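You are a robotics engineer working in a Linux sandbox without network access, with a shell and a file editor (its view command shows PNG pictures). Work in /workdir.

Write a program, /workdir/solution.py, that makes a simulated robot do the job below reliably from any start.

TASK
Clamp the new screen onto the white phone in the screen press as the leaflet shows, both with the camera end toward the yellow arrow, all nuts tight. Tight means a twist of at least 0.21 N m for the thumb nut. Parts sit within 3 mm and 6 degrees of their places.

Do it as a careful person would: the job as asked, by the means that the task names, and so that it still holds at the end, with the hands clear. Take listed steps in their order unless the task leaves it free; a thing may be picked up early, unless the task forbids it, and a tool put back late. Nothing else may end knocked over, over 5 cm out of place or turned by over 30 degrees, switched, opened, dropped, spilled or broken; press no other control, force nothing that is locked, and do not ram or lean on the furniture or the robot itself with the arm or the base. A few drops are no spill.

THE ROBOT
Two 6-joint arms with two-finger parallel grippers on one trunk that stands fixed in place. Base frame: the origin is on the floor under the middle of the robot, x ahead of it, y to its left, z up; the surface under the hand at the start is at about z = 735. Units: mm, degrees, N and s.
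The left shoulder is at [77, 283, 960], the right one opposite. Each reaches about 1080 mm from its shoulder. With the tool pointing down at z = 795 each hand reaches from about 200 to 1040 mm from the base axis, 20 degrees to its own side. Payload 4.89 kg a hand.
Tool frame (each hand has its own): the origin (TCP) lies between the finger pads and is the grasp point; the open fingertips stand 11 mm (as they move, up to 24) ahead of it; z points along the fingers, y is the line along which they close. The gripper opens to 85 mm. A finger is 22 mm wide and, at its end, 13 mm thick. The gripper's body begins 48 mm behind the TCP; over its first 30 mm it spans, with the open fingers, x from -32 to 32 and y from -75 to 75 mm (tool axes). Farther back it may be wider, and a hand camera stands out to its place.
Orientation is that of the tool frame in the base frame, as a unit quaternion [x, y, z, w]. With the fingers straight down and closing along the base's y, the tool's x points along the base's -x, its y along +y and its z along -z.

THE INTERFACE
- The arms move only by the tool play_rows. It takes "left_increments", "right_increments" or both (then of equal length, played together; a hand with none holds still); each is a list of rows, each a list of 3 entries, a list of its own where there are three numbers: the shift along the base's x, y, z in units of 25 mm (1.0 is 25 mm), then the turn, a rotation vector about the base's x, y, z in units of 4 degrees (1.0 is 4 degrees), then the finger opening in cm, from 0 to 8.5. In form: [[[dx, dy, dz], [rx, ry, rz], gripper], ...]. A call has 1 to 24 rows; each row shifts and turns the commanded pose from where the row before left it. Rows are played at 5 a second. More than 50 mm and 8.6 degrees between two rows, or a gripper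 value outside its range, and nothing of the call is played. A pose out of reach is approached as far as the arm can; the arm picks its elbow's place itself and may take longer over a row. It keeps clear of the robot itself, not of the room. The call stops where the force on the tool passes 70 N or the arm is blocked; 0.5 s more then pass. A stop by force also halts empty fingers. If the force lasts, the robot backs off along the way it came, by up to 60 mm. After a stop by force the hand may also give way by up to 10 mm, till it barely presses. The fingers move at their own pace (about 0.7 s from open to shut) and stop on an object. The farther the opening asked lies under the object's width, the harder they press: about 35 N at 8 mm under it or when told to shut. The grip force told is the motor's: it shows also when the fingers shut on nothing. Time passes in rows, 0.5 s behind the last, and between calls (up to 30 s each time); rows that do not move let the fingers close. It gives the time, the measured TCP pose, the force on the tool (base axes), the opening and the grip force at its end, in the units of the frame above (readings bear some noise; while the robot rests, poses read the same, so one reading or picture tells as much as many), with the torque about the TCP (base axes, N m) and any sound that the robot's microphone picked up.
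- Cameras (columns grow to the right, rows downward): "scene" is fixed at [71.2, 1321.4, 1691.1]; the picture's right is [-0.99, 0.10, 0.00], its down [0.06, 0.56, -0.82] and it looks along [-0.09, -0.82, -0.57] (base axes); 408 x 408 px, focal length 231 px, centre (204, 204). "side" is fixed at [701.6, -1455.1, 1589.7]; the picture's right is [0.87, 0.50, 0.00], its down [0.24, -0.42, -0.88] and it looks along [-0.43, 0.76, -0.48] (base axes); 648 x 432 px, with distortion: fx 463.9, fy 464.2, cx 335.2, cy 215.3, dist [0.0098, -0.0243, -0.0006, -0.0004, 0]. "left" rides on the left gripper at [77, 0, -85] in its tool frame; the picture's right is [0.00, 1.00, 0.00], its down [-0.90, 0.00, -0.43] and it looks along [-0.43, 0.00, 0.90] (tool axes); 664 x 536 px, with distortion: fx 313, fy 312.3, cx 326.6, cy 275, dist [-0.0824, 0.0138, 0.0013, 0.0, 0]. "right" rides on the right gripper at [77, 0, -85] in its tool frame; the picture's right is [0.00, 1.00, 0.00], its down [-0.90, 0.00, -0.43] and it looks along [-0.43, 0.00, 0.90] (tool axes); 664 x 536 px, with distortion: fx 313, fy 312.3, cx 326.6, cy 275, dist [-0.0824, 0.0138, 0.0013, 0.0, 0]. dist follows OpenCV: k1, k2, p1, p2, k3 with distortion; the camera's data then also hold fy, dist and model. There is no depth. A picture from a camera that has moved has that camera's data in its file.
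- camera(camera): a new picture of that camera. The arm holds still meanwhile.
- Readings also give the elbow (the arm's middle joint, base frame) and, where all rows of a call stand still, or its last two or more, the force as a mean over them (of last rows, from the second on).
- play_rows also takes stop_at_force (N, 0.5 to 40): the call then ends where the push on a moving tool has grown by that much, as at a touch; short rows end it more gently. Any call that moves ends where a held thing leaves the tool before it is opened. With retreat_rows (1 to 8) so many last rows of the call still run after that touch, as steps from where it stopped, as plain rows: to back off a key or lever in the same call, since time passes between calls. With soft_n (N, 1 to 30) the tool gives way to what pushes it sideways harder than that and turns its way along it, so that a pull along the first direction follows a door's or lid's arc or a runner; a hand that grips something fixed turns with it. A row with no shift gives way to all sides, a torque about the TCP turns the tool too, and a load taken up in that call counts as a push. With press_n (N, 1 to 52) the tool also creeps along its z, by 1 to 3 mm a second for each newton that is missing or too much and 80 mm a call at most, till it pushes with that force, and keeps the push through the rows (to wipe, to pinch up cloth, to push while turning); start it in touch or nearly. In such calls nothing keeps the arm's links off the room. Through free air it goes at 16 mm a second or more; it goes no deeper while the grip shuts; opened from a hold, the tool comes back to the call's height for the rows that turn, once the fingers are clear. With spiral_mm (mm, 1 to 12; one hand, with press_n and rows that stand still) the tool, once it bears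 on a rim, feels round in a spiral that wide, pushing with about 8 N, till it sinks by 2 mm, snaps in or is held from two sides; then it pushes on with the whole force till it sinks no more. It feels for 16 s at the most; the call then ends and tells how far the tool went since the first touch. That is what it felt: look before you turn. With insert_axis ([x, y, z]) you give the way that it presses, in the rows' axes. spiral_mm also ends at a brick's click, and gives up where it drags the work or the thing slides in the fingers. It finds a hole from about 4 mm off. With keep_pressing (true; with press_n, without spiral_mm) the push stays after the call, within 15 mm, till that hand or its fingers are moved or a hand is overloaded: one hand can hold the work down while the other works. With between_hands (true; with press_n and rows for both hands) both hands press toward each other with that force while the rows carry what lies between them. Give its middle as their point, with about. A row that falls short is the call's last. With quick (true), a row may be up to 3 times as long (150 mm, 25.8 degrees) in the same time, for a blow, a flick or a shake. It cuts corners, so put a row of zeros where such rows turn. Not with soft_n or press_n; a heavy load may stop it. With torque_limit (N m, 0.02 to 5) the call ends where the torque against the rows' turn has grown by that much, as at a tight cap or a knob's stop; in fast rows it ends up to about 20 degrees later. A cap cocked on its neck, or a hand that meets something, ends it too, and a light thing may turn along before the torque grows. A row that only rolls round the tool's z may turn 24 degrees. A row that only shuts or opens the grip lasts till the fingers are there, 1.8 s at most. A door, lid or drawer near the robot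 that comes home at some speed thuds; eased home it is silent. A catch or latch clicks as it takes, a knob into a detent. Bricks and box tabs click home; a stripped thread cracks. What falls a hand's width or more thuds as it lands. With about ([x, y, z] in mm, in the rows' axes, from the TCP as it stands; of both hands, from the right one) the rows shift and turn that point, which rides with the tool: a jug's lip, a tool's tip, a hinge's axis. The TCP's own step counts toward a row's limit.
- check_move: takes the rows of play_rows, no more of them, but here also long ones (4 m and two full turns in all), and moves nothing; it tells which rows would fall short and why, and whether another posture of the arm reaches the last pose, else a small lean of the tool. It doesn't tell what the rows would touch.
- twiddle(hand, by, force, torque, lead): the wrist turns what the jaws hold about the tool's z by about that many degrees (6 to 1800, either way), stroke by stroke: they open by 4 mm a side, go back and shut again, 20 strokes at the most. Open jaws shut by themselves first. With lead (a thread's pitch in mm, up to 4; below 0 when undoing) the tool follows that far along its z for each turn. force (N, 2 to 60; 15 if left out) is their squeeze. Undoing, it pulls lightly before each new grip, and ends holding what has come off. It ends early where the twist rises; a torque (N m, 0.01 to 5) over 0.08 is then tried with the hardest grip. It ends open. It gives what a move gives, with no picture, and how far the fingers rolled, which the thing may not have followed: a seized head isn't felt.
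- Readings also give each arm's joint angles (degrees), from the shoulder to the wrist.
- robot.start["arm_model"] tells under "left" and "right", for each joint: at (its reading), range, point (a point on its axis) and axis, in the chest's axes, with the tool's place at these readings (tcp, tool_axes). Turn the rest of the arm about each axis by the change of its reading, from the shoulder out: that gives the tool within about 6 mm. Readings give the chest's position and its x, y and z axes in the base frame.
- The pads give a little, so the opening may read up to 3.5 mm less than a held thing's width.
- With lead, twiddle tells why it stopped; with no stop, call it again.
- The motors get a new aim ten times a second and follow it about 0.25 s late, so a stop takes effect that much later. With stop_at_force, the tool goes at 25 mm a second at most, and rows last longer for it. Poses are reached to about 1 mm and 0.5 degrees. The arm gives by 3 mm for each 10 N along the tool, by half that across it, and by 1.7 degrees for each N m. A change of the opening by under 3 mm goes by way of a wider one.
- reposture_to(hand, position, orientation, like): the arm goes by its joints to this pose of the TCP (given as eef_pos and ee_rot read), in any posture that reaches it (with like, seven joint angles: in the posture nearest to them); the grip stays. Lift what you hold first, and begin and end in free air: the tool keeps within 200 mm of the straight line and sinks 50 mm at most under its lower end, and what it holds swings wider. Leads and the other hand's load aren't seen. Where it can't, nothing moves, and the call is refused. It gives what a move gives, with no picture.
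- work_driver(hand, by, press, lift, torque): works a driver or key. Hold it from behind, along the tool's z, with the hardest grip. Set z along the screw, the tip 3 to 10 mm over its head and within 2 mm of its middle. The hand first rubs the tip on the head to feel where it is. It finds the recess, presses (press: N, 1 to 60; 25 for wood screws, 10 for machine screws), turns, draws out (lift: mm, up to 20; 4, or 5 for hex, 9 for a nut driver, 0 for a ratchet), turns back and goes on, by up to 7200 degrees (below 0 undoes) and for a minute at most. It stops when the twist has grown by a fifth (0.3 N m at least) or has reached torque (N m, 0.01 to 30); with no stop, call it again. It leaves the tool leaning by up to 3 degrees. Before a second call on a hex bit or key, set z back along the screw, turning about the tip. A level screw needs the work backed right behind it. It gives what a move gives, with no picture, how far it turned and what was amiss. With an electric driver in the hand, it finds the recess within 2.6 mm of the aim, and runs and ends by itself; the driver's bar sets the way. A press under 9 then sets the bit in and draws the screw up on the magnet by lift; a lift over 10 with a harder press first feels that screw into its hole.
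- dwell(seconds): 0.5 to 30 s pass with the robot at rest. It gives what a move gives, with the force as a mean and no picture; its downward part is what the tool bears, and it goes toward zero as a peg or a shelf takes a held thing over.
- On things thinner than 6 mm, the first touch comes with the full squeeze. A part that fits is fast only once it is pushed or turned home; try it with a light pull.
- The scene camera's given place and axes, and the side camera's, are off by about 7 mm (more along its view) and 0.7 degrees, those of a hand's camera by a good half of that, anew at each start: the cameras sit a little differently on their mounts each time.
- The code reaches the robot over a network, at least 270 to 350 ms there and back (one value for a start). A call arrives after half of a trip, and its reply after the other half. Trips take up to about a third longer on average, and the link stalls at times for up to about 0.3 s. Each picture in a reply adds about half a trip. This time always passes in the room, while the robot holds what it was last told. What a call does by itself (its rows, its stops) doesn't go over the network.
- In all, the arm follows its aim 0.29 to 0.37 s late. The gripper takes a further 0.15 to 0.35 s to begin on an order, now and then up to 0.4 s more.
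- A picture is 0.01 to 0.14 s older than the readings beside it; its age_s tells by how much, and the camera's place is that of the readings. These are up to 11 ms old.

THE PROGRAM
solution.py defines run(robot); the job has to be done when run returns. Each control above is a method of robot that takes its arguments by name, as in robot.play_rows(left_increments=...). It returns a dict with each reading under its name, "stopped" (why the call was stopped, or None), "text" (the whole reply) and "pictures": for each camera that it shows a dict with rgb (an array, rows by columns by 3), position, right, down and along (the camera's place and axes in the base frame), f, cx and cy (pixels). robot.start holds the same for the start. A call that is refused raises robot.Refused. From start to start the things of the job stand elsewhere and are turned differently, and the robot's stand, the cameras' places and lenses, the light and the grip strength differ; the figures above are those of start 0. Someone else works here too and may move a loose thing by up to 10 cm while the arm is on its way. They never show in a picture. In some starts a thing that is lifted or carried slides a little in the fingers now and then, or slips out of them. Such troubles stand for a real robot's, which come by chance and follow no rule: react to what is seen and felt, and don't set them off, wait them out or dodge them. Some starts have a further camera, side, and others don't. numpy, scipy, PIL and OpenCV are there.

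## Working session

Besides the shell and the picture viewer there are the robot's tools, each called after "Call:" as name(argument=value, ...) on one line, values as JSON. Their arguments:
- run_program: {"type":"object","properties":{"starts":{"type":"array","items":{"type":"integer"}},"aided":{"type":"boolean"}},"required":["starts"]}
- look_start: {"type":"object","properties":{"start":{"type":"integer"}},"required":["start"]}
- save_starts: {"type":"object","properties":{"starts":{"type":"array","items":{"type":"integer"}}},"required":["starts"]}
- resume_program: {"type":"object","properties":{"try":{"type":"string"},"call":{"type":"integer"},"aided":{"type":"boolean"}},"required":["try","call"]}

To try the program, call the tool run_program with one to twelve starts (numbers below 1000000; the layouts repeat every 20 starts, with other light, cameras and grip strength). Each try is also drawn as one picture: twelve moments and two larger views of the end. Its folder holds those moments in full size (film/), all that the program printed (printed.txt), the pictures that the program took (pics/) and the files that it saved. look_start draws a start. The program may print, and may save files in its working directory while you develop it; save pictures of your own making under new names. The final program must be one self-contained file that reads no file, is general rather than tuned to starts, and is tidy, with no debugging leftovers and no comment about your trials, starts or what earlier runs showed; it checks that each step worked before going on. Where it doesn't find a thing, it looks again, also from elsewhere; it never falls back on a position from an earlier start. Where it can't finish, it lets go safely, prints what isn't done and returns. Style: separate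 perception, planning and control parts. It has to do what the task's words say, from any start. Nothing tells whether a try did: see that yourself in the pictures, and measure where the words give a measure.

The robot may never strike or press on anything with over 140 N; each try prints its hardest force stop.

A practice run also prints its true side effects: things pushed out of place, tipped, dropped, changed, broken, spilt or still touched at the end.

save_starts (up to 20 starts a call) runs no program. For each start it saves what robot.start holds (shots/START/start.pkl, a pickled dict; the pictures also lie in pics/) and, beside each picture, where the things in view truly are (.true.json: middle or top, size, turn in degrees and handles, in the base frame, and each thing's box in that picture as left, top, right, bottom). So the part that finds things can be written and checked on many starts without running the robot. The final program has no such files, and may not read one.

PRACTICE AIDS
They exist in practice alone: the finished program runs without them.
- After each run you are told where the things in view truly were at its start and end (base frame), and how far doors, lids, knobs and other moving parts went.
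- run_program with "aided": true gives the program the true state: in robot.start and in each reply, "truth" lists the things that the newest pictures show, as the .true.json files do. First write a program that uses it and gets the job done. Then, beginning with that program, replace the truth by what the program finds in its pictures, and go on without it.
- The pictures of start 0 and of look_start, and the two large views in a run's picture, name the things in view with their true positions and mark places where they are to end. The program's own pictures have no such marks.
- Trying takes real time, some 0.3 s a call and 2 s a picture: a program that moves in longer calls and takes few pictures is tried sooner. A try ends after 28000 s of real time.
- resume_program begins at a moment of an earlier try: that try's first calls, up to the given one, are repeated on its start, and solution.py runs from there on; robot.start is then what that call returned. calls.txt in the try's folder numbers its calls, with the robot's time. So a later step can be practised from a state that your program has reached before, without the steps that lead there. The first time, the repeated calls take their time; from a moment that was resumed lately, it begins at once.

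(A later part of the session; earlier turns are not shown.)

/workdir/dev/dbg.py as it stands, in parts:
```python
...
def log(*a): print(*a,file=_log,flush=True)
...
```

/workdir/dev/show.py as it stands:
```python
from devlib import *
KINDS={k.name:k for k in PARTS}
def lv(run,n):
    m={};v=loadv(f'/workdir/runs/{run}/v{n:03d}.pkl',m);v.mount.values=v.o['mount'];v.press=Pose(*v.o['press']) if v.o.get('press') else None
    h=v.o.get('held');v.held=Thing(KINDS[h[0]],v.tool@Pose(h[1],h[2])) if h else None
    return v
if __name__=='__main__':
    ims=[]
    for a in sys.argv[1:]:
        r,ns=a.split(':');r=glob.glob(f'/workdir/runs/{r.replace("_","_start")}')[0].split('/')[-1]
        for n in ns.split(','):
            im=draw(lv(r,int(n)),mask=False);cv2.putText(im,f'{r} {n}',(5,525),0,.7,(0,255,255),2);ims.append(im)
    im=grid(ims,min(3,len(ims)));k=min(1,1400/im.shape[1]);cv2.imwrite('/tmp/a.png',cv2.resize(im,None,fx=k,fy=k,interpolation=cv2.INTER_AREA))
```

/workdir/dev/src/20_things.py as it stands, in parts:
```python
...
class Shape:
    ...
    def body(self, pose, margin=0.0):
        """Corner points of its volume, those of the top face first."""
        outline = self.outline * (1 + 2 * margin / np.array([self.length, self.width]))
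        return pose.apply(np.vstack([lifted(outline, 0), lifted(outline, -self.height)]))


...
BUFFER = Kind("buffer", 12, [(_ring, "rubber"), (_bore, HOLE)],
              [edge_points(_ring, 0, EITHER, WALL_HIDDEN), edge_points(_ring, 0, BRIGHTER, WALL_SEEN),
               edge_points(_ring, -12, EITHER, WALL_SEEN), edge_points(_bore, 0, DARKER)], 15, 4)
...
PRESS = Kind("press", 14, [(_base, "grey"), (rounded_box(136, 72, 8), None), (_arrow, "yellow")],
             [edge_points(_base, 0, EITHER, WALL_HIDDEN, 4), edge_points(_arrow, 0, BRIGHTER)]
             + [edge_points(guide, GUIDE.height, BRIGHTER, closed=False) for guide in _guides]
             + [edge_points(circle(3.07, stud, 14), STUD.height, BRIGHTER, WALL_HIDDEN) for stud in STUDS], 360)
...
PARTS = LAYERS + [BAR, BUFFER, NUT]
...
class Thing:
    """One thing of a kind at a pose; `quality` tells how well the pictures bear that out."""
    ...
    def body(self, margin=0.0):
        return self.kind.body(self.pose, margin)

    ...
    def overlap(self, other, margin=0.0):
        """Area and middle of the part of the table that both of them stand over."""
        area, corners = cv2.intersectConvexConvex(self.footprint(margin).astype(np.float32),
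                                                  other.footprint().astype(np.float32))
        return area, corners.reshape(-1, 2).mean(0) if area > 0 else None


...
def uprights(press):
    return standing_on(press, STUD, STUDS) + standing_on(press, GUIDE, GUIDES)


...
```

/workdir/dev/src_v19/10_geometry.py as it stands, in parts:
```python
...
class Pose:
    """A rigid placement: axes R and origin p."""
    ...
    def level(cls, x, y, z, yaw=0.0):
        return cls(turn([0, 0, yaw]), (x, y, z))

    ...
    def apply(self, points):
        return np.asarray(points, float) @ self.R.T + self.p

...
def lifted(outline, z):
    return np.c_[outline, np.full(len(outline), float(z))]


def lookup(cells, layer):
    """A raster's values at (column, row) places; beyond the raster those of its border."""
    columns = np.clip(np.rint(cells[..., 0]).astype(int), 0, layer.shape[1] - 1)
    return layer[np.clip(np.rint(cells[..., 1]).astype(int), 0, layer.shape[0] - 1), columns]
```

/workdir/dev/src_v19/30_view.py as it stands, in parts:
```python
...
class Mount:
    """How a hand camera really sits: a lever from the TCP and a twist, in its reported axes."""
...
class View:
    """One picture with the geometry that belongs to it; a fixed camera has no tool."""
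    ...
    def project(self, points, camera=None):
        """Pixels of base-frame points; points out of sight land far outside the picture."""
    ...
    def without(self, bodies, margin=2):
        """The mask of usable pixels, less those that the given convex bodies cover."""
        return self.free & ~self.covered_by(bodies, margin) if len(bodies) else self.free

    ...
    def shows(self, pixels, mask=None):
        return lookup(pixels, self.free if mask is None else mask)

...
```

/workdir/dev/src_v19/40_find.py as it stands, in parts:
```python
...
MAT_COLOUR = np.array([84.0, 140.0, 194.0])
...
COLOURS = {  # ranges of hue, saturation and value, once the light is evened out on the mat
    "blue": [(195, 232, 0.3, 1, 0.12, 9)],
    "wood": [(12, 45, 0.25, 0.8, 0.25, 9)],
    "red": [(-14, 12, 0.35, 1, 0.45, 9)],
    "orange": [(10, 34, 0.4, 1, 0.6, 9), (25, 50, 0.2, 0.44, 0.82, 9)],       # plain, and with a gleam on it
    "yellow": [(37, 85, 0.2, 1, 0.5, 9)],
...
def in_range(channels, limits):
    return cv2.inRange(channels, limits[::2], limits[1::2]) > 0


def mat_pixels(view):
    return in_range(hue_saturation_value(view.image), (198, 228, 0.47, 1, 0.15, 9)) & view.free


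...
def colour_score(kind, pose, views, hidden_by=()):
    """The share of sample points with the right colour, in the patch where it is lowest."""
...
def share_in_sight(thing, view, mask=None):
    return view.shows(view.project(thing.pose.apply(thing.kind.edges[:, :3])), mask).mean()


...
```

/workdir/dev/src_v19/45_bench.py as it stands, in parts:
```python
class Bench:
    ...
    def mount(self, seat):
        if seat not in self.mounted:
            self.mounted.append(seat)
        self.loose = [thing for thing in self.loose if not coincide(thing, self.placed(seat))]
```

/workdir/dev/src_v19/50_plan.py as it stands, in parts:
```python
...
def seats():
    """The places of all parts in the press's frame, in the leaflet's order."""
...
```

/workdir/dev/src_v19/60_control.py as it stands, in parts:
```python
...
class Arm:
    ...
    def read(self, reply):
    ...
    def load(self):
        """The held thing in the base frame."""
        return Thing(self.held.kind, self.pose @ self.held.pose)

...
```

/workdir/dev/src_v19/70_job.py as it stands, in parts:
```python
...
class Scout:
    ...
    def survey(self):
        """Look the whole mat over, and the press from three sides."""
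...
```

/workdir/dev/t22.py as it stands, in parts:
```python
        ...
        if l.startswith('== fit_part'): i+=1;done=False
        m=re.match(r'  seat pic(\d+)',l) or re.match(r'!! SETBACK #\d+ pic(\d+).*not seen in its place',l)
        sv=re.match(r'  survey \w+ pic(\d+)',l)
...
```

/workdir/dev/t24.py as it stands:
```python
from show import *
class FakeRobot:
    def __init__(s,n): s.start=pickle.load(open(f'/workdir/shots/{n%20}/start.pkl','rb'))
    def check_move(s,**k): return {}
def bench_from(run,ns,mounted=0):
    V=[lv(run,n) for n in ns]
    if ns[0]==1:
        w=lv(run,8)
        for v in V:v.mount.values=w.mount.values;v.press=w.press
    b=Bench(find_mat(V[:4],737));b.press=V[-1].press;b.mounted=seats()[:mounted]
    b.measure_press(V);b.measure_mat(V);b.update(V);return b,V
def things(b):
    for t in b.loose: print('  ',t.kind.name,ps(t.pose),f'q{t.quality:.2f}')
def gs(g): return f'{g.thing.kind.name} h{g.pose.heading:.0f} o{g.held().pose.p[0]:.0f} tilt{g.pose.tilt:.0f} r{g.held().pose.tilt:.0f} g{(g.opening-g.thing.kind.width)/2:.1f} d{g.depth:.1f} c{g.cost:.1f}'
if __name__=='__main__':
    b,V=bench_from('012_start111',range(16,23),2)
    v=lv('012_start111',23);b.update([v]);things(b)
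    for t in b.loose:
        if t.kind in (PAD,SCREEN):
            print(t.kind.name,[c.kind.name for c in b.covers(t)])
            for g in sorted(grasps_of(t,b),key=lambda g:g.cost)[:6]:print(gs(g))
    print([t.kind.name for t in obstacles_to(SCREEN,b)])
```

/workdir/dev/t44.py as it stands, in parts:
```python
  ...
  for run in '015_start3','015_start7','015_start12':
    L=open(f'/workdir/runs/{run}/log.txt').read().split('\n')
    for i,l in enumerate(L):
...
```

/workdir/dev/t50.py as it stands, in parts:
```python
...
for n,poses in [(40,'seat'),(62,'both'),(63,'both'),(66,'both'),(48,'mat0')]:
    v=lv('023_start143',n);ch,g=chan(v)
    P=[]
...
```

```bash
cd /workdir/dev; python - <<'E'
import json;d=json.load(open('/workdir/shots/1000/pics/000_right.true.json'));print(type(d), (d if isinstance(d,list) else list(d.items()))[:2])
E
cat > t51.py <<'E'
# colour samples of each kind's patches in the start pictures
from devlib import *
import os
def startviews(n):
    s=pickle.load(open(f'/workdir/shots/{n}/start.pkl','rb'));out=[]
    for h in('left','right'):
        tool=Pose(Rotation.from_quat(s[h+'_ee_rot']).as_matrix(),s[h+'_eef_pos'])
        v=View(s['pictures'][h],tool,s[h+'_grip_width'],Mount(s['pictures'][h],tool))
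        T=json.load(open(f'/workdir/shots/{n}/pics/000_{h}.true.json'));T=T if isinstance(T,list) else T['things']
        out.append((h,v,T))
    return out
if __name__=='__main__':
    ims=[]
    for n in sorted(map(int,os.listdir('/workdir/shots'))):
        for h,v,T in startviews(n):
            m=mat_pixels(v)
            print(n,h,m.sum(),np.median(v.image[m],axis=0) if m.sum() else None,end=' | ')
        print()
E
python t51.py
```

```text
<class 'dict'> [('time_s', 0.0), ('things', [{'name': 'screen press base', 'centre': [433.0, 14.0, 774.0], 'size': [130.0, 170.0, 75.0], 'yaw': -82.0, 'tilt': 0, 'foot_top_z': [737.0, 812.0], 'box': [491, -11, 644, 57]}, {'name': 'red rubber bed', 'centre': [598.0, 200.0, 746.0], 'size': [58.0, 124.0, 5.0], 'yaw': 90.0, 'tilt': 13, 'foot_top_z': [737.0, 755.0], 'box': [648, 129, 678, 197]}, {'name': 'white phone body', 'centre': [599.0, 58.0, 748.0], 'size': [58.0, 124.0, 6.0], 'yaw': 2.0, 'tilt': 1, 'foot_top_z': [744.0, 753.0], 'box': [511, 96, 639, 167]}, {'name': 'new screen', 'centre': [605.0, 0.0, 745.0], 'size': [58.0, 124.0, 2.0], 'yaw': -90.0, 'tilt': 0, 'foot_top_z': [744.0, 746.0], 'box': [477, 65, 564, 197]}, {'name': 'yellow rubber pad', 'centre': [618.0, -63.0, 747.0], 'size': [58.0, 124.0, 5.0], 'yaw': -104.0, 'tilt': 1, 'foot_top_z': [743.0, 752.0], 'box': [410, 73, 513, 211]}, {'name': 'pressure plate', 'centre': [623.0, -183.0, 749.0], 'size': [58.0, 124.0, 10.0], 'yaw': 106.0, 'tilt': 0, 'foot_top_z': [744.0, 754.0], 'box': [297, 76, 382, 214]}, {'name': 'cross bar', 'centre': [435.0, 211.0, 741.0], 'size': [20.0, 114.0, 8.0], 'yaw': -99.0, 'tilt': 0, 'foot_top_z': [737.0, 745.0]}, {'name': 'cross bar', 'centre': [443.0, 143.0, 741.0], 'size': [20.0, 114.0, 8.0], 'yaw': -102.0, 'tilt': 0, 'foot_top_z': [737.0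, 745.0], 'box': [656, 0, 670, 30]}, {'name': 'rubber buffer', 'centre': [310.0, -113.0, 743.0], 'size': [19.0, 19.0, 12.0], 'yaw': 109.0, 'tilt': 11, 'foot_top_z': [734.0, 751.0]}, {'name': 'rubber buffer', 'centre': [657.0, 125.0, 743.0], 'size': [19.0, 19.0, 12.0], 'yaw': -123.0, 'tilt': 0, 'foot_top_z': [737.0, 749.0], 'box': [597, 180, 621, 200]}, {'name': 'rubber buffer', 'centre': [522.0, -102.0, 743.0], 'size': [19.0, 19.0, 12.0], 'yaw': -63.0, 'tilt': 0, 'foot_top_z': [737.0, 749.0], 'box': [418, 24, 444, 52]}, {'name': 'thumb nut', 'centre': [326.0, 138.0, 744.0], 'size': [28.0, 28.0, 14.0], 'yaw': -88.0, 'tilt': 0, 'foot_top_z': [737.0, 751.0]}, {'name': 'thumb nut', 'centre': [371.0, -108.0, 744.0], 'size': [28.0, 28.0, 14.0], 'yaw': -73.0, 'tilt': 0, 'foot_top_z': [737.0, 751.0]}, {'name': 'thumb nut', 'centre': [427.0, -128.0, 744.0], 'size': [28.0, 28.0, 14.0], 'yaw': -59.0, 'tilt': 0, 'foot_top_z': [737.0, 751.0]}, {'name': 'thumb nut', 'centre': [352.0, -172.0, 744.0], 'size': [28.0, 28.0, 14.0], 'yaw': -12.0, 'tilt': 0, 'foot_top_z': [737.0, 751.0]}, {'name': 'black tray', 'centre': [635.0, 396.0, 746.0], 'size': [215.0, 176.0, 22.0], 'yaw': -90.0, 'tilt': 0, 'foot_top_z': [735.0, 757.0]}])]
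0 left 22935 [ 93. 158. 215.] | 0 right 56183 [ 80. 136. 186.] | 
1 left 63692 [ 64. 110. 153.] | 1 right 48178 [ 62. 101. 140.] | 
2 left 42326 [ 96. 164. 231.] | 2 right 21189 [ 63. 109. 149.] | 
3 left 49263 [ 80. 136. 189.] | 3 right 42140 [ 92. 152. 209.] | 
4 left 40481 [ 87. 146. 202.] | 4 right 47961 [ 78. 133. 181.] | 
5 left 63663 [ 84. 138. 188.] | 5 right 39787 [ 64. 105. 142.] | 
6 left 40290 [ 63. 110. 155.] | 6 right 33391 [ 55.  92. 128.] | 
7 left 64878 [ 86. 141. 193.] | 7 right 20348 [ 75. 123. 172.] | 
8 left 50283 [ 86. 146. 212.] | 8 right 36888 [ 71. 122. 174.] | 
9 left 39282 [ 76. 126. 169.] | 9 right 54701 [ 77. 130. 174.] | 
10 left 32937 [ 70. 123. 171.] | 10 right 61581 [ 69. 113. 153.] | 
11 left 29421 [103. 165. 217.] | 11 right 15737 [ 88. 146. 196.] | 
12 left 51397 [ 84. 142. 200.] | 12 right 38434 [ 85. 139. 191.] | 
13 left 41019 [ 76. 130. 177.] | 13 right 24048 [ 71. 123. 170.] | 
14 left 42386 [ 75. 131. 184.] | 14 right 48197 [ 84. 143. 198.] | 
15 left 28043 [ 78. 127. 172.] | 15 right 13533 [ 63. 102. 137.] | 
16 left 49492 [ 68. 127. 187.] | 16 right 18117 [ 73. 123. 172.] | 
17 left 15556 [ 72. 117. 163.] | 17 right 31554 [ 61. 101. 142.] | 
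18 left 35050 [ 88. 140. 183.] | 18 right 42621 [102. 161. 212.] | 
19 left 38197 [101. 170. 241.] | 19 right 41481 [ 86. 146. 210.] | 
1000 left 30151 [ 68. 116. 168.] | 1000 right 47409 [ 77. 134. 198.] | 
1001 left 62147 [ 69. 111. 150.] | 1001 right 56537 [ 66. 108. 147.] | 
1002 left 39476 [103. 165. 217.] | 1002 right 38428 [ 95. 146. 191.] | 
1003 left 53583 [ 85. 147. 208.] | 1003 right 17253 [ 76. 133. 184.] | 
1004 left 42841 [ 83. 141. 202.] | 1004 right 31243 [ 83. 144. 199.] | 
1005 left 59997 [ 69. 118. 172.] | 1005 right 56730 [ 76. 134. 193.] | 
1006 left 42654 [ 86. 152. 216.] | 1006 right 24793 [ 74. 125. 178.] | 
1007 left 50589 [ 77. 126. 172.] | 1007 right 21229 [ 84. 138. 184.] | 
1008 left 51952 [ 86. 151. 209.] | 1008 right 29105 [ 72. 124. 174.] | 
1009 left 37454 [ 97. 166. 230.] | 1009 right 41250 [ 87. 145. 200.] | 
1010 left 56359 [ 67. 117. 158.] | 1010 right 59657 [ 74. 129. 175.] | 
1011 left 45149 [102. 164. 223.] | 1011 right 9952 [112. 188. 252.] | 
1012 left 48135 [ 73. 121. 159.] | 1012 right 35612 [ 79. 128. 170.] | 
1013 left 19902 [ 81. 123. 168.] | 1013 right 35354 [ 65. 109. 161.] | 
1014 left 32780 [ 75. 121. 156.] | 1014 right 52221 [ 71. 117. 155.] | 
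1015 left 46916 [ 80. 133. 177.] | 1015 right 10418 [ 72. 116. 154.] | 
1016 left 50797 [ 78. 140. 198.] | 1016 right 18856 [ 68. 118. 168.] | 
1017 left 50675 [ 78. 132. 183.] | 1017 right 27830 [ 67. 114. 159.] | 
1018 left 7847 [ 81. 138. 188.] | 1018 right 57376 [ 81. 133. 174.] | 
1019 left 37042 [ 90. 151. 206.] | 1019 right 51624 [ 90. 154. 206.] | 
```

```bash
cd /workdir/dev; cat > t52.py <<'E'
# dataset of (run, pic, kind, pose, hidden) for colour tests
from t24 import *
import re,os
D=[];SH={k.name[:6]:k for k in PARTS}
for d in sorted(glob.glob('/workdir/runs/01[268]_*')+glob.glob('/workdir/runs/02[13]_*')):
    run=d.split('/')[-1];L=open(d+'/log.txt').read().split('\n');S=seats();idx=-1;first=True
    for i,l in enumerate(L):
        if l.startswith('== fit'): idx+=1
        m=re.match(r'  survey.* pic(\d+)',l)
        if m and first:
            first=False;n=int(m[1])
            th=[(SH[a.strip().ljust(6)[:6]] if a[:6] in SH or a.strip().ljust(6) in SH else SH[a.strip()],Pose.level(*map(float,b.split(',')),float(y)),float(t),float(q)) for a,b,y,t,q in re.findall(r'([a-z ]{5,6}) \(([^)]*)\) y(\S+) t(\S+) q([\d.]+)',L[i+1].strip().replace('; ',';'))]
            for k in range(max(1,n-6),n+1): D.append((run,k,n+1,[(a.name,p.R,p.p) for a,p,t,q in th if t<2.5 and not any(b is not a and Thing(a,p).overlap(Thing(b,pp))[0]>0 for b,pp,_,_ in th)],None))
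        m=re.match(r'  seat pic(\d+)',l)
        if m and idx<12: D.append((run,int(m[1]),int(m[1]),None,idx))
D.append(('023_start143',40,40,None,5))
for k in range(61,68): D.append(('023_start143',k,k,[('cross bar',np.eye(3),np.array([442,117,745.]))],None))
pickle.dump(D,open('/tmp/D.pkl','wb'));print(len(D))
E
python t52.py
cat > t53.py <<'E'
from t24 import *
import collections,os
D=pickle.load(open('/tmp/D.pkl','rb'));S=seats()
def items(step=1):
    for run,k,km,things_,idx in D[::step]+D[-8:]:
        try:
            v=lv(run,k);w=lv(run,km) if km!=k else v
        except Exception: continue
        if w.press is None: continue
        v.mount.values=w.mount.values
        hid=[p.body() for p in uprights(w.press)]
        if idx is None:
            hid+=[PRESS.body(w.press)]
            T=[(KINDS[n],Pose(R,p)) for n,R,p in things_]
            yield run,k,v,[(a,p,hid) for a,p in T if share_in_sight(Thing(a,p),v,v.without(hid))>0.9]+[(PRESS,w.press,[])]*int(share_in_sight(Thing(PRESS,w.press),v)>0.9 and k<9)
        elif S[idx].kind is not BUFFER: yield run,k,v,[(S[idx].kind,w.press@S[idx].pose,hid)]
if __name__=='__main__':
    gains=eval(sys.argv[1]);R=collections.defaultdict(list);lev=[]
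    for run,k,v,T in items(int(sys.argv[2])):
        im=v.image;lev.append(np.median(im[mat_pixels(v)],axis=0))
        for g in gains:
            v.image=np.clip(im*(g if g<5 else g/lev[-1][1]),0,255).astype(np.float32);v.colours={}
            for kind,p,hid in T: R[g,kind.name].append((round(float(colour_score(kind,p,[v],hid)),2),run,k))
    print('mat level',np.percentile(lev,[0,1,10,50,90,99,100],axis=0).T)
    for (g,n),r in sorted(R.items()):
        s=np.array([x[0] for x in r]);print(g,f'{n:15}',len(s),'pct',np.percentile(s,[1,5,25,50]),'<.6: %.3f <.42: %.3f'%((s<.6).mean(),(s<.42).mean()),[(a,b[:3]+b[9:],c) for a,b,c in sorted(r)[:4]] if g==1 else '')
E
time python t53.py "[1,85,200,225]" 1
```

```text
Traceback (most recent call last):
  File "/workdir/dev/t52.py", line 12, in <module>
    th=[(SH[a.strip().ljust(6)[:6]] if a[:6] in SH or a.strip().ljust(6) in SH else SH[a.strip()],Pose.level(*map(float,b.split(',')),float(y)),float(t),float(q)) for a,b,y,t,q in re.findall(r'([a-z ]{5,6}) \(([^)]*)\) y(\S+) t(\S+) q([\d.]+)',L[i+1].strip().replace('; ',';'))]
         ~~^^^^^^^^^^^^^^^^^^^^^^^^
KeyError: 'phone '
Traceback (most recent call last):
  File "/workdir/dev/t53.py", line 3, in <module>
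    D=pickle.load(open('/tmp/D.pkl','rb'));S=seats()
                  ~~~~^^^^^^^^^^^^^^^^^^^
FileNotFoundError: [Errno 2] No such file or directory: '/tmp/D.pkl'

real	0m1.939s
user	0m1.667s
sys	0m0.198s
```

```bash
cd /workdir/dev; sed -i "s/SH={k.name\[:6\]:k for k in PARTS}/SH={k.name[:6].strip():k for k in PARTS}/; s/SH\[a.strip().ljust(6)\[:6\]\] if a\[:6\] in SH or a.strip().ljust(6) in SH else SH\[a.strip()\]/SH[a.strip()]/" t52.py; python t52.py; time python t53.py "[1,85,200,225]" 1
```

```text
908
mat level [[ 61.    65.    72.    82.    98.   125.   128.  ]
 [101.   107.   120.   137.   163.   194.   198.  ]
 [140.   146.47 166.   189.5  224.3  254.   254.  ]]
1 buffer          766 pct [0.63 0.82 0.98 1.  ] <.6: 0.009 <.42: 0.007 [(0.22, '021139', 1), (0.22, '021139', 7), (0.25, '023159', 7), (0.27, '021139', 6)]
1 cross bar       315 pct [0.07 0.51 0.94 1.  ] <.6: 0.060 <.42: 0.032 [(0.0, '023143', 65), (0.0, '023143', 65), (0.07, '023143', 63), (0.07, '023143', 63)]
1 phone           185 pct [0.55 0.63 0.69 0.72] <.6: 0.016 <.42: 0.000 [(0.47, '021139', 6), (0.53, '021139', 7), (0.55, '023159', 7), (0.6, '012102', 16)]
1 press           260 pct [0.42 0.93 0.96 0.96] <.6: 0.012 <.42: 0.012 [(0.0, '023143', 1), (0.0, '023143', 6), (0.0, '023143', 7), (0.71, '023159', 2)]
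1 pressure plate  106 pct [0.9  0.99 1.   1.  ] <.6: 0.000 <.42: 0.000 [(0.77, '021139', 1), (0.9, '023159', 1), (0.97, '018125', 4), (0.98, '021146', 46)]
1 red bed         103 pct [0.94 1.   1.   1.  ] <.6: 0.000 <.42: 0.000 [(0.91, '023143', 19), (0.94, '018130', 7), (0.97, '023142', 1), (0.99, '012110', 7)]
1 screen          93 pct [0.71 0.94 0.98 1.  ] <.6: 0.011 <.42: 0.000 [(0.51, '012108', 28), (0.73, '016128', 44), (0.8, '016118', 21), (0.94, '018146', 2)]
1 thumb nut       833 pct [0.3  0.81 1.   1.  ] <.6: 0.031 <.42: 0.019 [(0.0, '012103', 5), (0.0, '018123', 5), (0.0, '023143', 5), (0.03, '023142', 5)]
1 yellow pad      127 pct [0.75 0.94 0.98 1.  ] <.6: 0.000 <.42: 0.000 [(0.68, '023143', 1), (0.74, '021139', 5), (0.78, '023159', 5), (0.8, '021139', 3)]
85 buffer          766 pct [0.61 0.82 0.98 1.  ] <.6: 0.009 <.42: 0.007 
85 cross bar       315 pct [0.07 0.51 0.94 1.  ] <.6: 0.060 <.42: 0.032 
85 phone           185 pct [0.55 0.63 0.69 0.72] <.6: 0.016 <.42: 0.000 
85 press           260 pct [0.42 0.93 0.96 0.96] <.6: 0.012 <.42: 0.012 
85 pressure plate  106 pct [0.9  0.99 1.   1.  ] <.6: 0.000 <.42: 0.000 
85 red bed         103 pct [0.94 1.   1.   1.  ] <.6: 0.000 <.42: 0.000 
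85 screen          93 pct [0.71 0.94 0.98 1.  ] <.6: 0.011 <.42: 0.000 
85 thumb nut       833 pct [0.3  0.81 1.   1.  ] <.6: 0.031 <.42: 0.019 
85 yellow pad      127 pct [0.75 0.94 0.98 1.  ] <.6: 0.000 <.42: 0.000 
200 buffer          766 pct [0.46 0.72 0.93 1.  ] <.6: 0.022 <.42: 0.008 
200 cross bar       315 pct [0.   0.   0.17 0.51] <.6: 0.571 <.42: 0.416 
200 phone           185 pct [0.54 0.61 0.66 0.68] <.6: 0.032 <.42: 0.000 
200 press           260 pct [0.   0.   0.5  0.96] <.6: 0.277 <.42: 0.242 
200 pressure plate  106 pct [0.88 0.97 1.   1.  ] <.6: 0.000 <.42: 0.000 
200 red bed         103 pct [0.92 0.98 1.   1.  ] <.6: 0.000 <.42: 0.000 
200 screen          93 pct [0.81 0.91 0.98 1.  ] <.6: 0.000 <.42: 0.000 
200 thumb nut       833 pct [0.   0.3  0.93 1.  ] <.6: 0.102 <.42: 0.070 
200 yellow pad      127 pct [0.15 0.67 0.94 0.98] <.6: 0.047 <.42: 0.039 
225 buffer          766 pct [0.23 0.55 0.9  0.98] <.6: 0.063 <.42: 0.029 
225 cross bar       315 pct [0.   0.   0.03 0.24] <.6: 0.870 <.42: 0.708 
225 phone           185 pct [0.5  0.6  0.64 0.65] <.6: 0.032 <.42: 0.000 
225 press           260 pct [0.   0.   0.   0.67] <.6: 0.477 <.42: 0.454 
225 pressure plate  106 pct [0.84 0.95 0.99 1.  ] <.6: 0.000 <.42: 0.000 
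225 red bed         103 pct [0.69 0.95 1.   1.  ] <.6: 0.010 <.42: 0.010 
225 screen          93 pct [0.78 0.88 1.   1.  ] <.6: 0.000 <.42: 0.000 
225 thumb nut       833 pct [0.   0.28 0.89 0.98] <.6: 0.126 <.42: 0.083 
225 yellow pad      127 pct [0.   0.04 0.71 0.94] <.6: 0.228 <.42: 0.173 
real	8m3.649s
user	7m36.122s
sys	0m25.985s
```

```bash
cd /workdir/dev; cat > t54.py <<'E'
from t53 import *
out=[]
for run,k,v,T in items(1):
    sm=cv2.GaussianBlur(v.image,(0,0),0.6);m=v.image[mat_pixels(v)];m=m[np.random.default_rng(0).integers(0,len(m),600)]
    for kind,p,hid in T:
        if kind is PRESS: hid=[q.body(1) for q in uprights(p)]
        mask=v.without(hid);P=[]
        for pts,col,w in kind.patches:
            px=v.project(p.apply(lifted(pts,0)));px=px[v.shows(px,mask)]
            if len(px)>0.2*len(pts):P.append((col,w,lookup(px,sm)))
        out.append((run,k,kind.name,m,P))
pickle.dump(out,open('/tmp/C.pkl','wb'))
E
time python t54.py; python - <<'E'
import pickle,numpy as np,collections
np.set_printoptions(precision=0,suppress=True,linewidth=170)
C=pickle.load(open('/tmp/C.pkl','rb'))
for run,k,n,m,P in C:
    if (run[:3]+run[9:],k,n) in [('023143',1,'press'),('023143',6,'press'),('023143',5,'thumb nut'),('012103',5,'thumb nut'),('018123',5,'thumb nut'),('021139',1,'buffer'),('023143',1,'yellow pad'),('023143',65,'cross bar'),('021139',6,'phone'),('023142',5,'thumb nut')]:
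        print(run,k,n,np.median(m,0),[(c,w,np.median(s,0)) for c,w,s in P])
E
```

```text
012_start103 5 thumb nut [ 72. 125. 181.] [('brass', 1.0, array([225., 205., 113.], dtype=float32)), ('brass', -1.0, array([106.,  87.,  26.], dtype=float32)), ('brass', -0.4, array([ 73., 128., 177.], dtype=float32))]
012_start103 5 thumb nut [ 72. 125. 181.] [('brass', 1.0, array([228., 204.,  99.], dtype=float32)), ('brass', -1.0, array([82., 63., 11.], dtype=float32)), ('brass', -0.4, array([ 68., 121., 169.], dtype=float32))]
012_start103 5 thumb nut [ 72. 125. 181.] [('brass', 1.0, array([194., 168.,  89.], dtype=float32)), ('brass', -1.0, array([111.,  87.,  31.], dtype=float32)), ('brass', -0.4, array([ 78., 119., 149.], dtype=float32))]
012_start103 5 thumb nut [ 72. 125. 181.] [('brass', 1.0, array([78., 65., 34.], dtype=float32)), ('brass', -1.0, array([70., 55., 22.], dtype=float32)), ('brass', -0.4, array([68., 69., 42.], dtype=float32))]
018_start123 5 thumb nut [ 82. 129. 174.] [('brass', 1.0, array([255., 247., 129.], dtype=float32)), ('brass', -1.0, array([65., 36.,  1.], dtype=float32)), ('brass', -0.4, array([ 87., 139., 184.], dtype=float32))]
018_start123 5 thumb nut [ 82. 129. 174.] [('brass', 1.0, array([224., 189., 100.], dtype=float32)), ('brass', -1.0, array([102.,  69.,  21.], dtype=float32)), ('brass', -0.4, array([ 93., 142., 176.], dtype=float32))]
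018_start123 5 thumb nut [ 82. 129. 174.] [('brass', 1.0, array([254., 229., 125.], dtype=float32)), ('brass', -1.0, array([68., 38.,  2.], dtype=float32)), ('brass', -0.4, array([ 93., 148., 194.], dtype=float32))]
018_start123 5 thumb nut [ 82. 129. 174.] [('brass', 1.0, array([95., 76., 37.], dtype=float32)), ('brass', -1.0, array([73., 50., 12.], dtype=float32)), ('brass', -0.4, array([77., 72., 37.], dtype=float32))]
021_start139 1 buffer [ 75. 121. 171.] [('rubber', 1.0, array([ 77., 113., 153.], dtype=float32)), ('rubber', -1.0, array([64., 64., 68.], dtype=float32)), ('rubber', -0.4, array([ 77., 128., 179.], dtype=float32))]
021_start139 6 phone [ 78. 126. 179.] [('pale', 1.0, array([193., 183., 178.], dtype=float32)), ('green', 1.0, array([ 85., 134.,  94.], dtype=float32)), ('grey', 1.0, array([79., 76., 79.], dtype=float32)), ('pale', -1.0, array([ 81., 112., 151.], dtype=float32))]
023_start142 5 thumb nut [ 89. 153. 216.] [('brass', 1.0, array([239., 232., 151.], dtype=float32)), ('brass', -1.0, array([117., 104.,  42.], dtype=float32)), ('brass', -0.4, array([ 85., 145., 197.], dtype=float32))]
023_start142 5 thumb nut [ 89. 153. 216.] [('brass', 1.0, array([168., 137.,  62.], dtype=float32)), ('brass', -1.0, array([89., 60., 11.], dtype=float32)), ('brass', -0.4, array([ 84., 141., 165.], dtype=float32))]
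023_start142 5 thumb nut [ 89. 153. 216.] [('brass', 1.0, array([135., 112.,  48.], dtype=float32)), ('brass', -1.0, array([58., 46., 11.], dtype=float32)), ('brass', -0.4, array([ 89., 113.,  76.], dtype=float32))]
023_start143 1 yellow pad [125. 193. 253.] [('yellow', 1.0, array([255., 255., 185.], dtype=float32)), ('yellow', -1.0, array([124., 175., 215.], dtype=float32))]
023_start143 1 press [125. 193. 253.] [('grey', 1.0, array([153., 147., 151.], dtype=float32)), ('yellow', 1.0, array([255., 255., 222.], dtype=float32)), ('grey', -1.0, array([112., 169., 228.], dtype=float32))]
023_start143 5 thumb nut [113. 174. 234.] [('brass', 1.0, array([255., 254., 149.], dtype=float32)), ('brass', -1.0, array([113.,  77.,  21.], dtype=float32)), ('brass', -0.4, array([126., 193., 248.], dtype=float32))]
023_start143 5 thumb nut [113. 174. 234.] [('brass', 1.0, array([255., 254., 150.], dtype=float32)), ('brass', -1.0, array([100.,  52.,   3.], dtype=float32)), ('brass', -0.4, array([115., 179., 243.], dtype=float32))]
023_start143 5 thumb nut [113. 174. 234.] [('brass', 1.0, array([255., 254., 150.], dtype=float32)), ('brass', -1.0, array([107.,  77.,  27.], dtype=float32)), ('brass', -0.4, array([125., 190., 228.], dtype=float32))]
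023_start143 5 thumb nut [113. 174. 234.] [('brass', 1.0, array([135., 104.,  50.], dtype=float32)), ('brass', -1.0, array([86., 53., 11.], dtype=float32)), ('brass', -0.4, array([98., 97., 54.], dtype=float32))]
023_start143 6 press [125. 192. 253.] [('grey', 1.0, array([152., 145., 143.], dtype=float32)), ('yellow', 1.0, array([255., 255., 220.], dtype=float32)), ('grey', -1.0, array([115., 171., 230.], dtype=float32))]
023_start143 65 cross bar [125. 194. 254.] [('orange', 1.0, array([255., 254., 185.], dtype=float32)), ('orange', -1.0, array([81., 70., 96.], dtype=float32)), ('orange', -0.4, array([123., 178., 242.], dtype=float32))]
023_start143 65 cross bar [125. 194. 254.] [('orange', 1.0, array([255., 254., 185.], dtype=float32)), ('orange', -1.0, array([81., 70., 96.], dtype=float32)), ('orange', -0.4, array([123., 178., 242.], dtype=float32))]
real	1m36.923s
user	1m20.795s
sys	0m10.606s
```

```bash
cd /workdir/dev; cat > t55.py <<'E'
from devlib import *
import collections
C=pickle.load(open('/tmp/C.pkl','rb'))
def hsv(x):
    h,s,v=cv2.split(cv2.cvtColor(x[None].astype(np.float32)/255,cv2.COLOR_RGB2HSV));return np.dstack([(h+60)%360-60,s,v])
def masks(x,m,new):
    gain=MAT_COLOUR/np.median(m,0)
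    if new:
        ok=m[m.max(1)<248]
        if len(ok)>10: tint=MAT_COLOUR/np.median(ok,0);gain=tint*gain[1]/tint[1]
    e=x*gain;ch=hsv(e);M={n:np.any([in_range(ch,l) for l in r],0)[0] for n,r in COLOURS.items()}
    if new:
        gl=(x[:,0]>246)&(e[:,2]<0.9*e[:,1])
        for n in('orange','yellow','brass'):M[n]|=gl
    return M
for new in 0,1:
  R=collections.defaultdict(list)
  for run,k,n,m,P in C:
    for g in 1,200,220:
        f=1 if g==1 else g/np.median(m[:,1]);mm=np.clip(m*f,0,255);sh=[]
        for col,w,x in P:
            M=masks(np.clip(x*f,0,255),mm,new);s=M[col].mean();sh.append(s if w>0 else 1+.7*w*s)
            if w>0 and n=='pressure plate': R[g,'X plate as yellow'].append(1-M['yellow'].mean())
            if w>0 and n=='yellow pad': R[g,'X pad as pale'].append(1-M['pale'].mean())
            if w>0 and n=='red bed': R[g,'X bed as yellow'].append(1-M['yellow'].mean())
        R[g,n].append(min(sh,default=0))
  print('new',new)
  for n in sorted({n for g,n in R}):
    print(f'{n:18}',*[f'| g{g} <.6: {(np.array(R[g,n])<.6).mean():.3f} <.42: {(np.array(R[g,n])<.42).mean():.3f}' for g in(1,200,220)])
E
time python t55.py
```

```text
new 0
X bed as yellow    | g1 <.6: 0.000 <.42: 0.000 | g200 <.6: 0.000 <.42: 0.000 | g220 <.6: 0.000 <.42: 0.000
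X pad as pale      | g1 <.6: 0.008 <.42: 0.008 | g200 <.6: 0.205 <.42: 0.150 | g220 <.6: 0.614 <.42: 0.567
X plate as yellow  | g1 <.6: 0.000 <.42: 0.000 | g200 <.6: 0.000 <.42: 0.000 | g220 <.6: 0.000 <.42: 0.000
buffer             | g1 <.6: 0.009 <.42: 0.007 | g200 <.6: 0.029 <.42: 0.009 | g220 <.6: 0.086 <.42: 0.029
cross bar          | g1 <.6: 0.060 <.42: 0.038 | g200 <.6: 0.565 <.42: 0.416 | g220 <.6: 0.749 <.42: 0.578
phone              | g1 <.6: 0.016 <.42: 0.000 | g200 <.6: 0.032 <.42: 0.000 | g220 <.6: 0.378 <.42: 0.065
press              | g1 <.6: 0.012 <.42: 0.012 | g200 <.6: 0.327 <.42: 0.304 | g220 <.6: 0.719 <.42: 0.677
pressure plate     | g1 <.6: 0.000 <.42: 0.000 | g200 <.6: 0.000 <.42: 0.000 | g220 <.6: 0.000 <.42: 0.000
red bed            | g1 <.6: 0.000 <.42: 0.000 | g200 <.6: 0.010 <.42: 0.010 | g220 <.6: 0.019 <.42: 0.010
screen             | g1 <.6: 0.011 <.42: 0.000 | g200 <.6: 0.000 <.42: 0.000 | g220 <.6: 0.000 <.42: 0.000
thumb nut          | g1 <.6: 0.034 <.42: 0.019 | g200 <.6: 0.157 <.42: 0.109 | g220 <.6: 0.324 <.42: 0.264
yellow pad         | g1 <.6: 0.000 <.42: 0.000 | g200 <.6: 0.087 <.42: 0.063 | g220 <.6: 0.417 <.42: 0.339
new 1
X bed as yellow    | g1 <.6: 0.049 <.42: 0.039 | g200 <.6: 0.903 <.42: 0.874 | g220 <.6: 0.932 <.42: 0.922
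X pad as pale      | g1 <.6: 0.008 <.42: 0.000 | g200 <.6: 0.087 <.42: 0.063 | g220 <.6: 0.228 <.42: 0.197
X plate as yellow  | g1 <.6: 0.000 <.42: 0.000 | g200 <.6: 0.000 <.42: 0.000 | g220 <.6: 0.000 <.42: 0.000
buffer             | g1 <.6: 0.009 <.42: 0.007 | g200 <.6: 0.009 <.42: 0.007 | g220 <.6: 0.012 <.42: 0.007
cross bar          | g1 <.6: 0.029 <.42: 0.006 | g200 <.6: 0.029 <.42: 0.006 | g220 <.6: 0.032 <.42: 0.006
phone              | g1 <.6: 0.016 <.42: 0.000 | g200 <.6: 0.011 <.42: 0.000 | g220 <.6: 0.022 <.42: 0.000
press              | g1 <.6: 0.008 <.42: 0.004 | g200 <.6: 0.042 <.42: 0.035 | g220 <.6: 0.115 <.42: 0.104
pressure plate     | g1 <.6: 0.000 <.42: 0.000 | g200 <.6: 0.000 <.42: 0.000 | g220 <.6: 0.000 <.42: 0.000
red bed            | g1 <.6: 0.000 <.42: 0.000 | g200 <.6: 0.000 <.42: 0.000 | g220 <.6: 0.019 <.42: 0.010
screen             | g1 <.6: 0.011 <.42: 0.000 | g200 <.6: 0.000 <.42: 0.000 | g220 <.6: 0.000 <.42: 0.000
thumb nut          | g1 <.6: 0.034 <.42: 0.019 | g200 <.6: 0.120 <.42: 0.089 | g220 <.6: 0.175 <.42: 0.148
yellow pad         | g1 <.6: 0.000 <.42: 0.000 | g200 <.6: 0.000 <.42: 0.000 | g220 <.6: 0.000 <.42: 0.000
real	0m50.305s
user	0m47.859s
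sys	0m0.343s
```

```bash
cd /workdir; ls; ls dev dev/src; wc -l dev/src/*; cat dev/build.sh
```

```text
dev
pics
runs
shots
solution.py
start0
dev:
a.txt
b.txt
base.py
build.sh
collect.py
collect2.py
cols.pkl
core0.py
dbg.py
devlib.py
diag.py
draft.py
ed.py
exp2.py
exp2b.py
exp3.py
exp4.py
exp5.py
exp_track.py
geo0.py
layouts.png
layouts.py
lost.py
lost2.py
m2.py
m3.py
m_press.py
o.png
rep.sh
resume.py
sheet.py
sheet0.png
sheet1.png
sheet2.png
sheet3.png
show.py
src
src_v10
src_v12
src_v16
src_v17
src_v19
starts.txt
t1.py
t10.py
t11.py
t12.py
t13.py
t14.py
t15.py
t16.py
t17.py
t18.py
t2.py
t20.py
t21.py
t22.py
t23.py
t24.py
t25.py
t26.py
t27.py
t28.py
t29.py
t3.py
t30.py
t31.py
t32.py
t33.py
t34.py
t35.py
t36.py
t37.py
t38.py
t39.py
t4.py
t40.py
t41.py
t42.py
t43.py
t44.py
t45.py
t46.py
t47.py
t48.py
t49.py
t5.py
t50.py
t51.py
t52.py
t53.py
t54.py
t55.py
t6.py
t7.py
t8.py
t9.py
v.png
v2.png
x0.npy

dev/src:
10_geometry.py
20_things.py
30_view.py
40_find.py
45_bench.py
50_plan.py
60_control.py
70_job.py
   115 dev/src/10_geometry.py
   263 dev/src/20_things.py
   158 dev/src/30_view.py
   304 dev/src/40_find.py
   250 dev/src/45_bench.py
   406 dev/src/50_plan.py
   232 dev/src/60_control.py
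   435 dev/src/70_job.py
  2163 total
cd /workdir/dev; cat src/*.py "$@" > /workdir/solution.py; python -m pyflakes /workdir/solution.py 2>/dev/null; python -c "import ast;ast.parse(open('/workdir/solution.py').read())"
```

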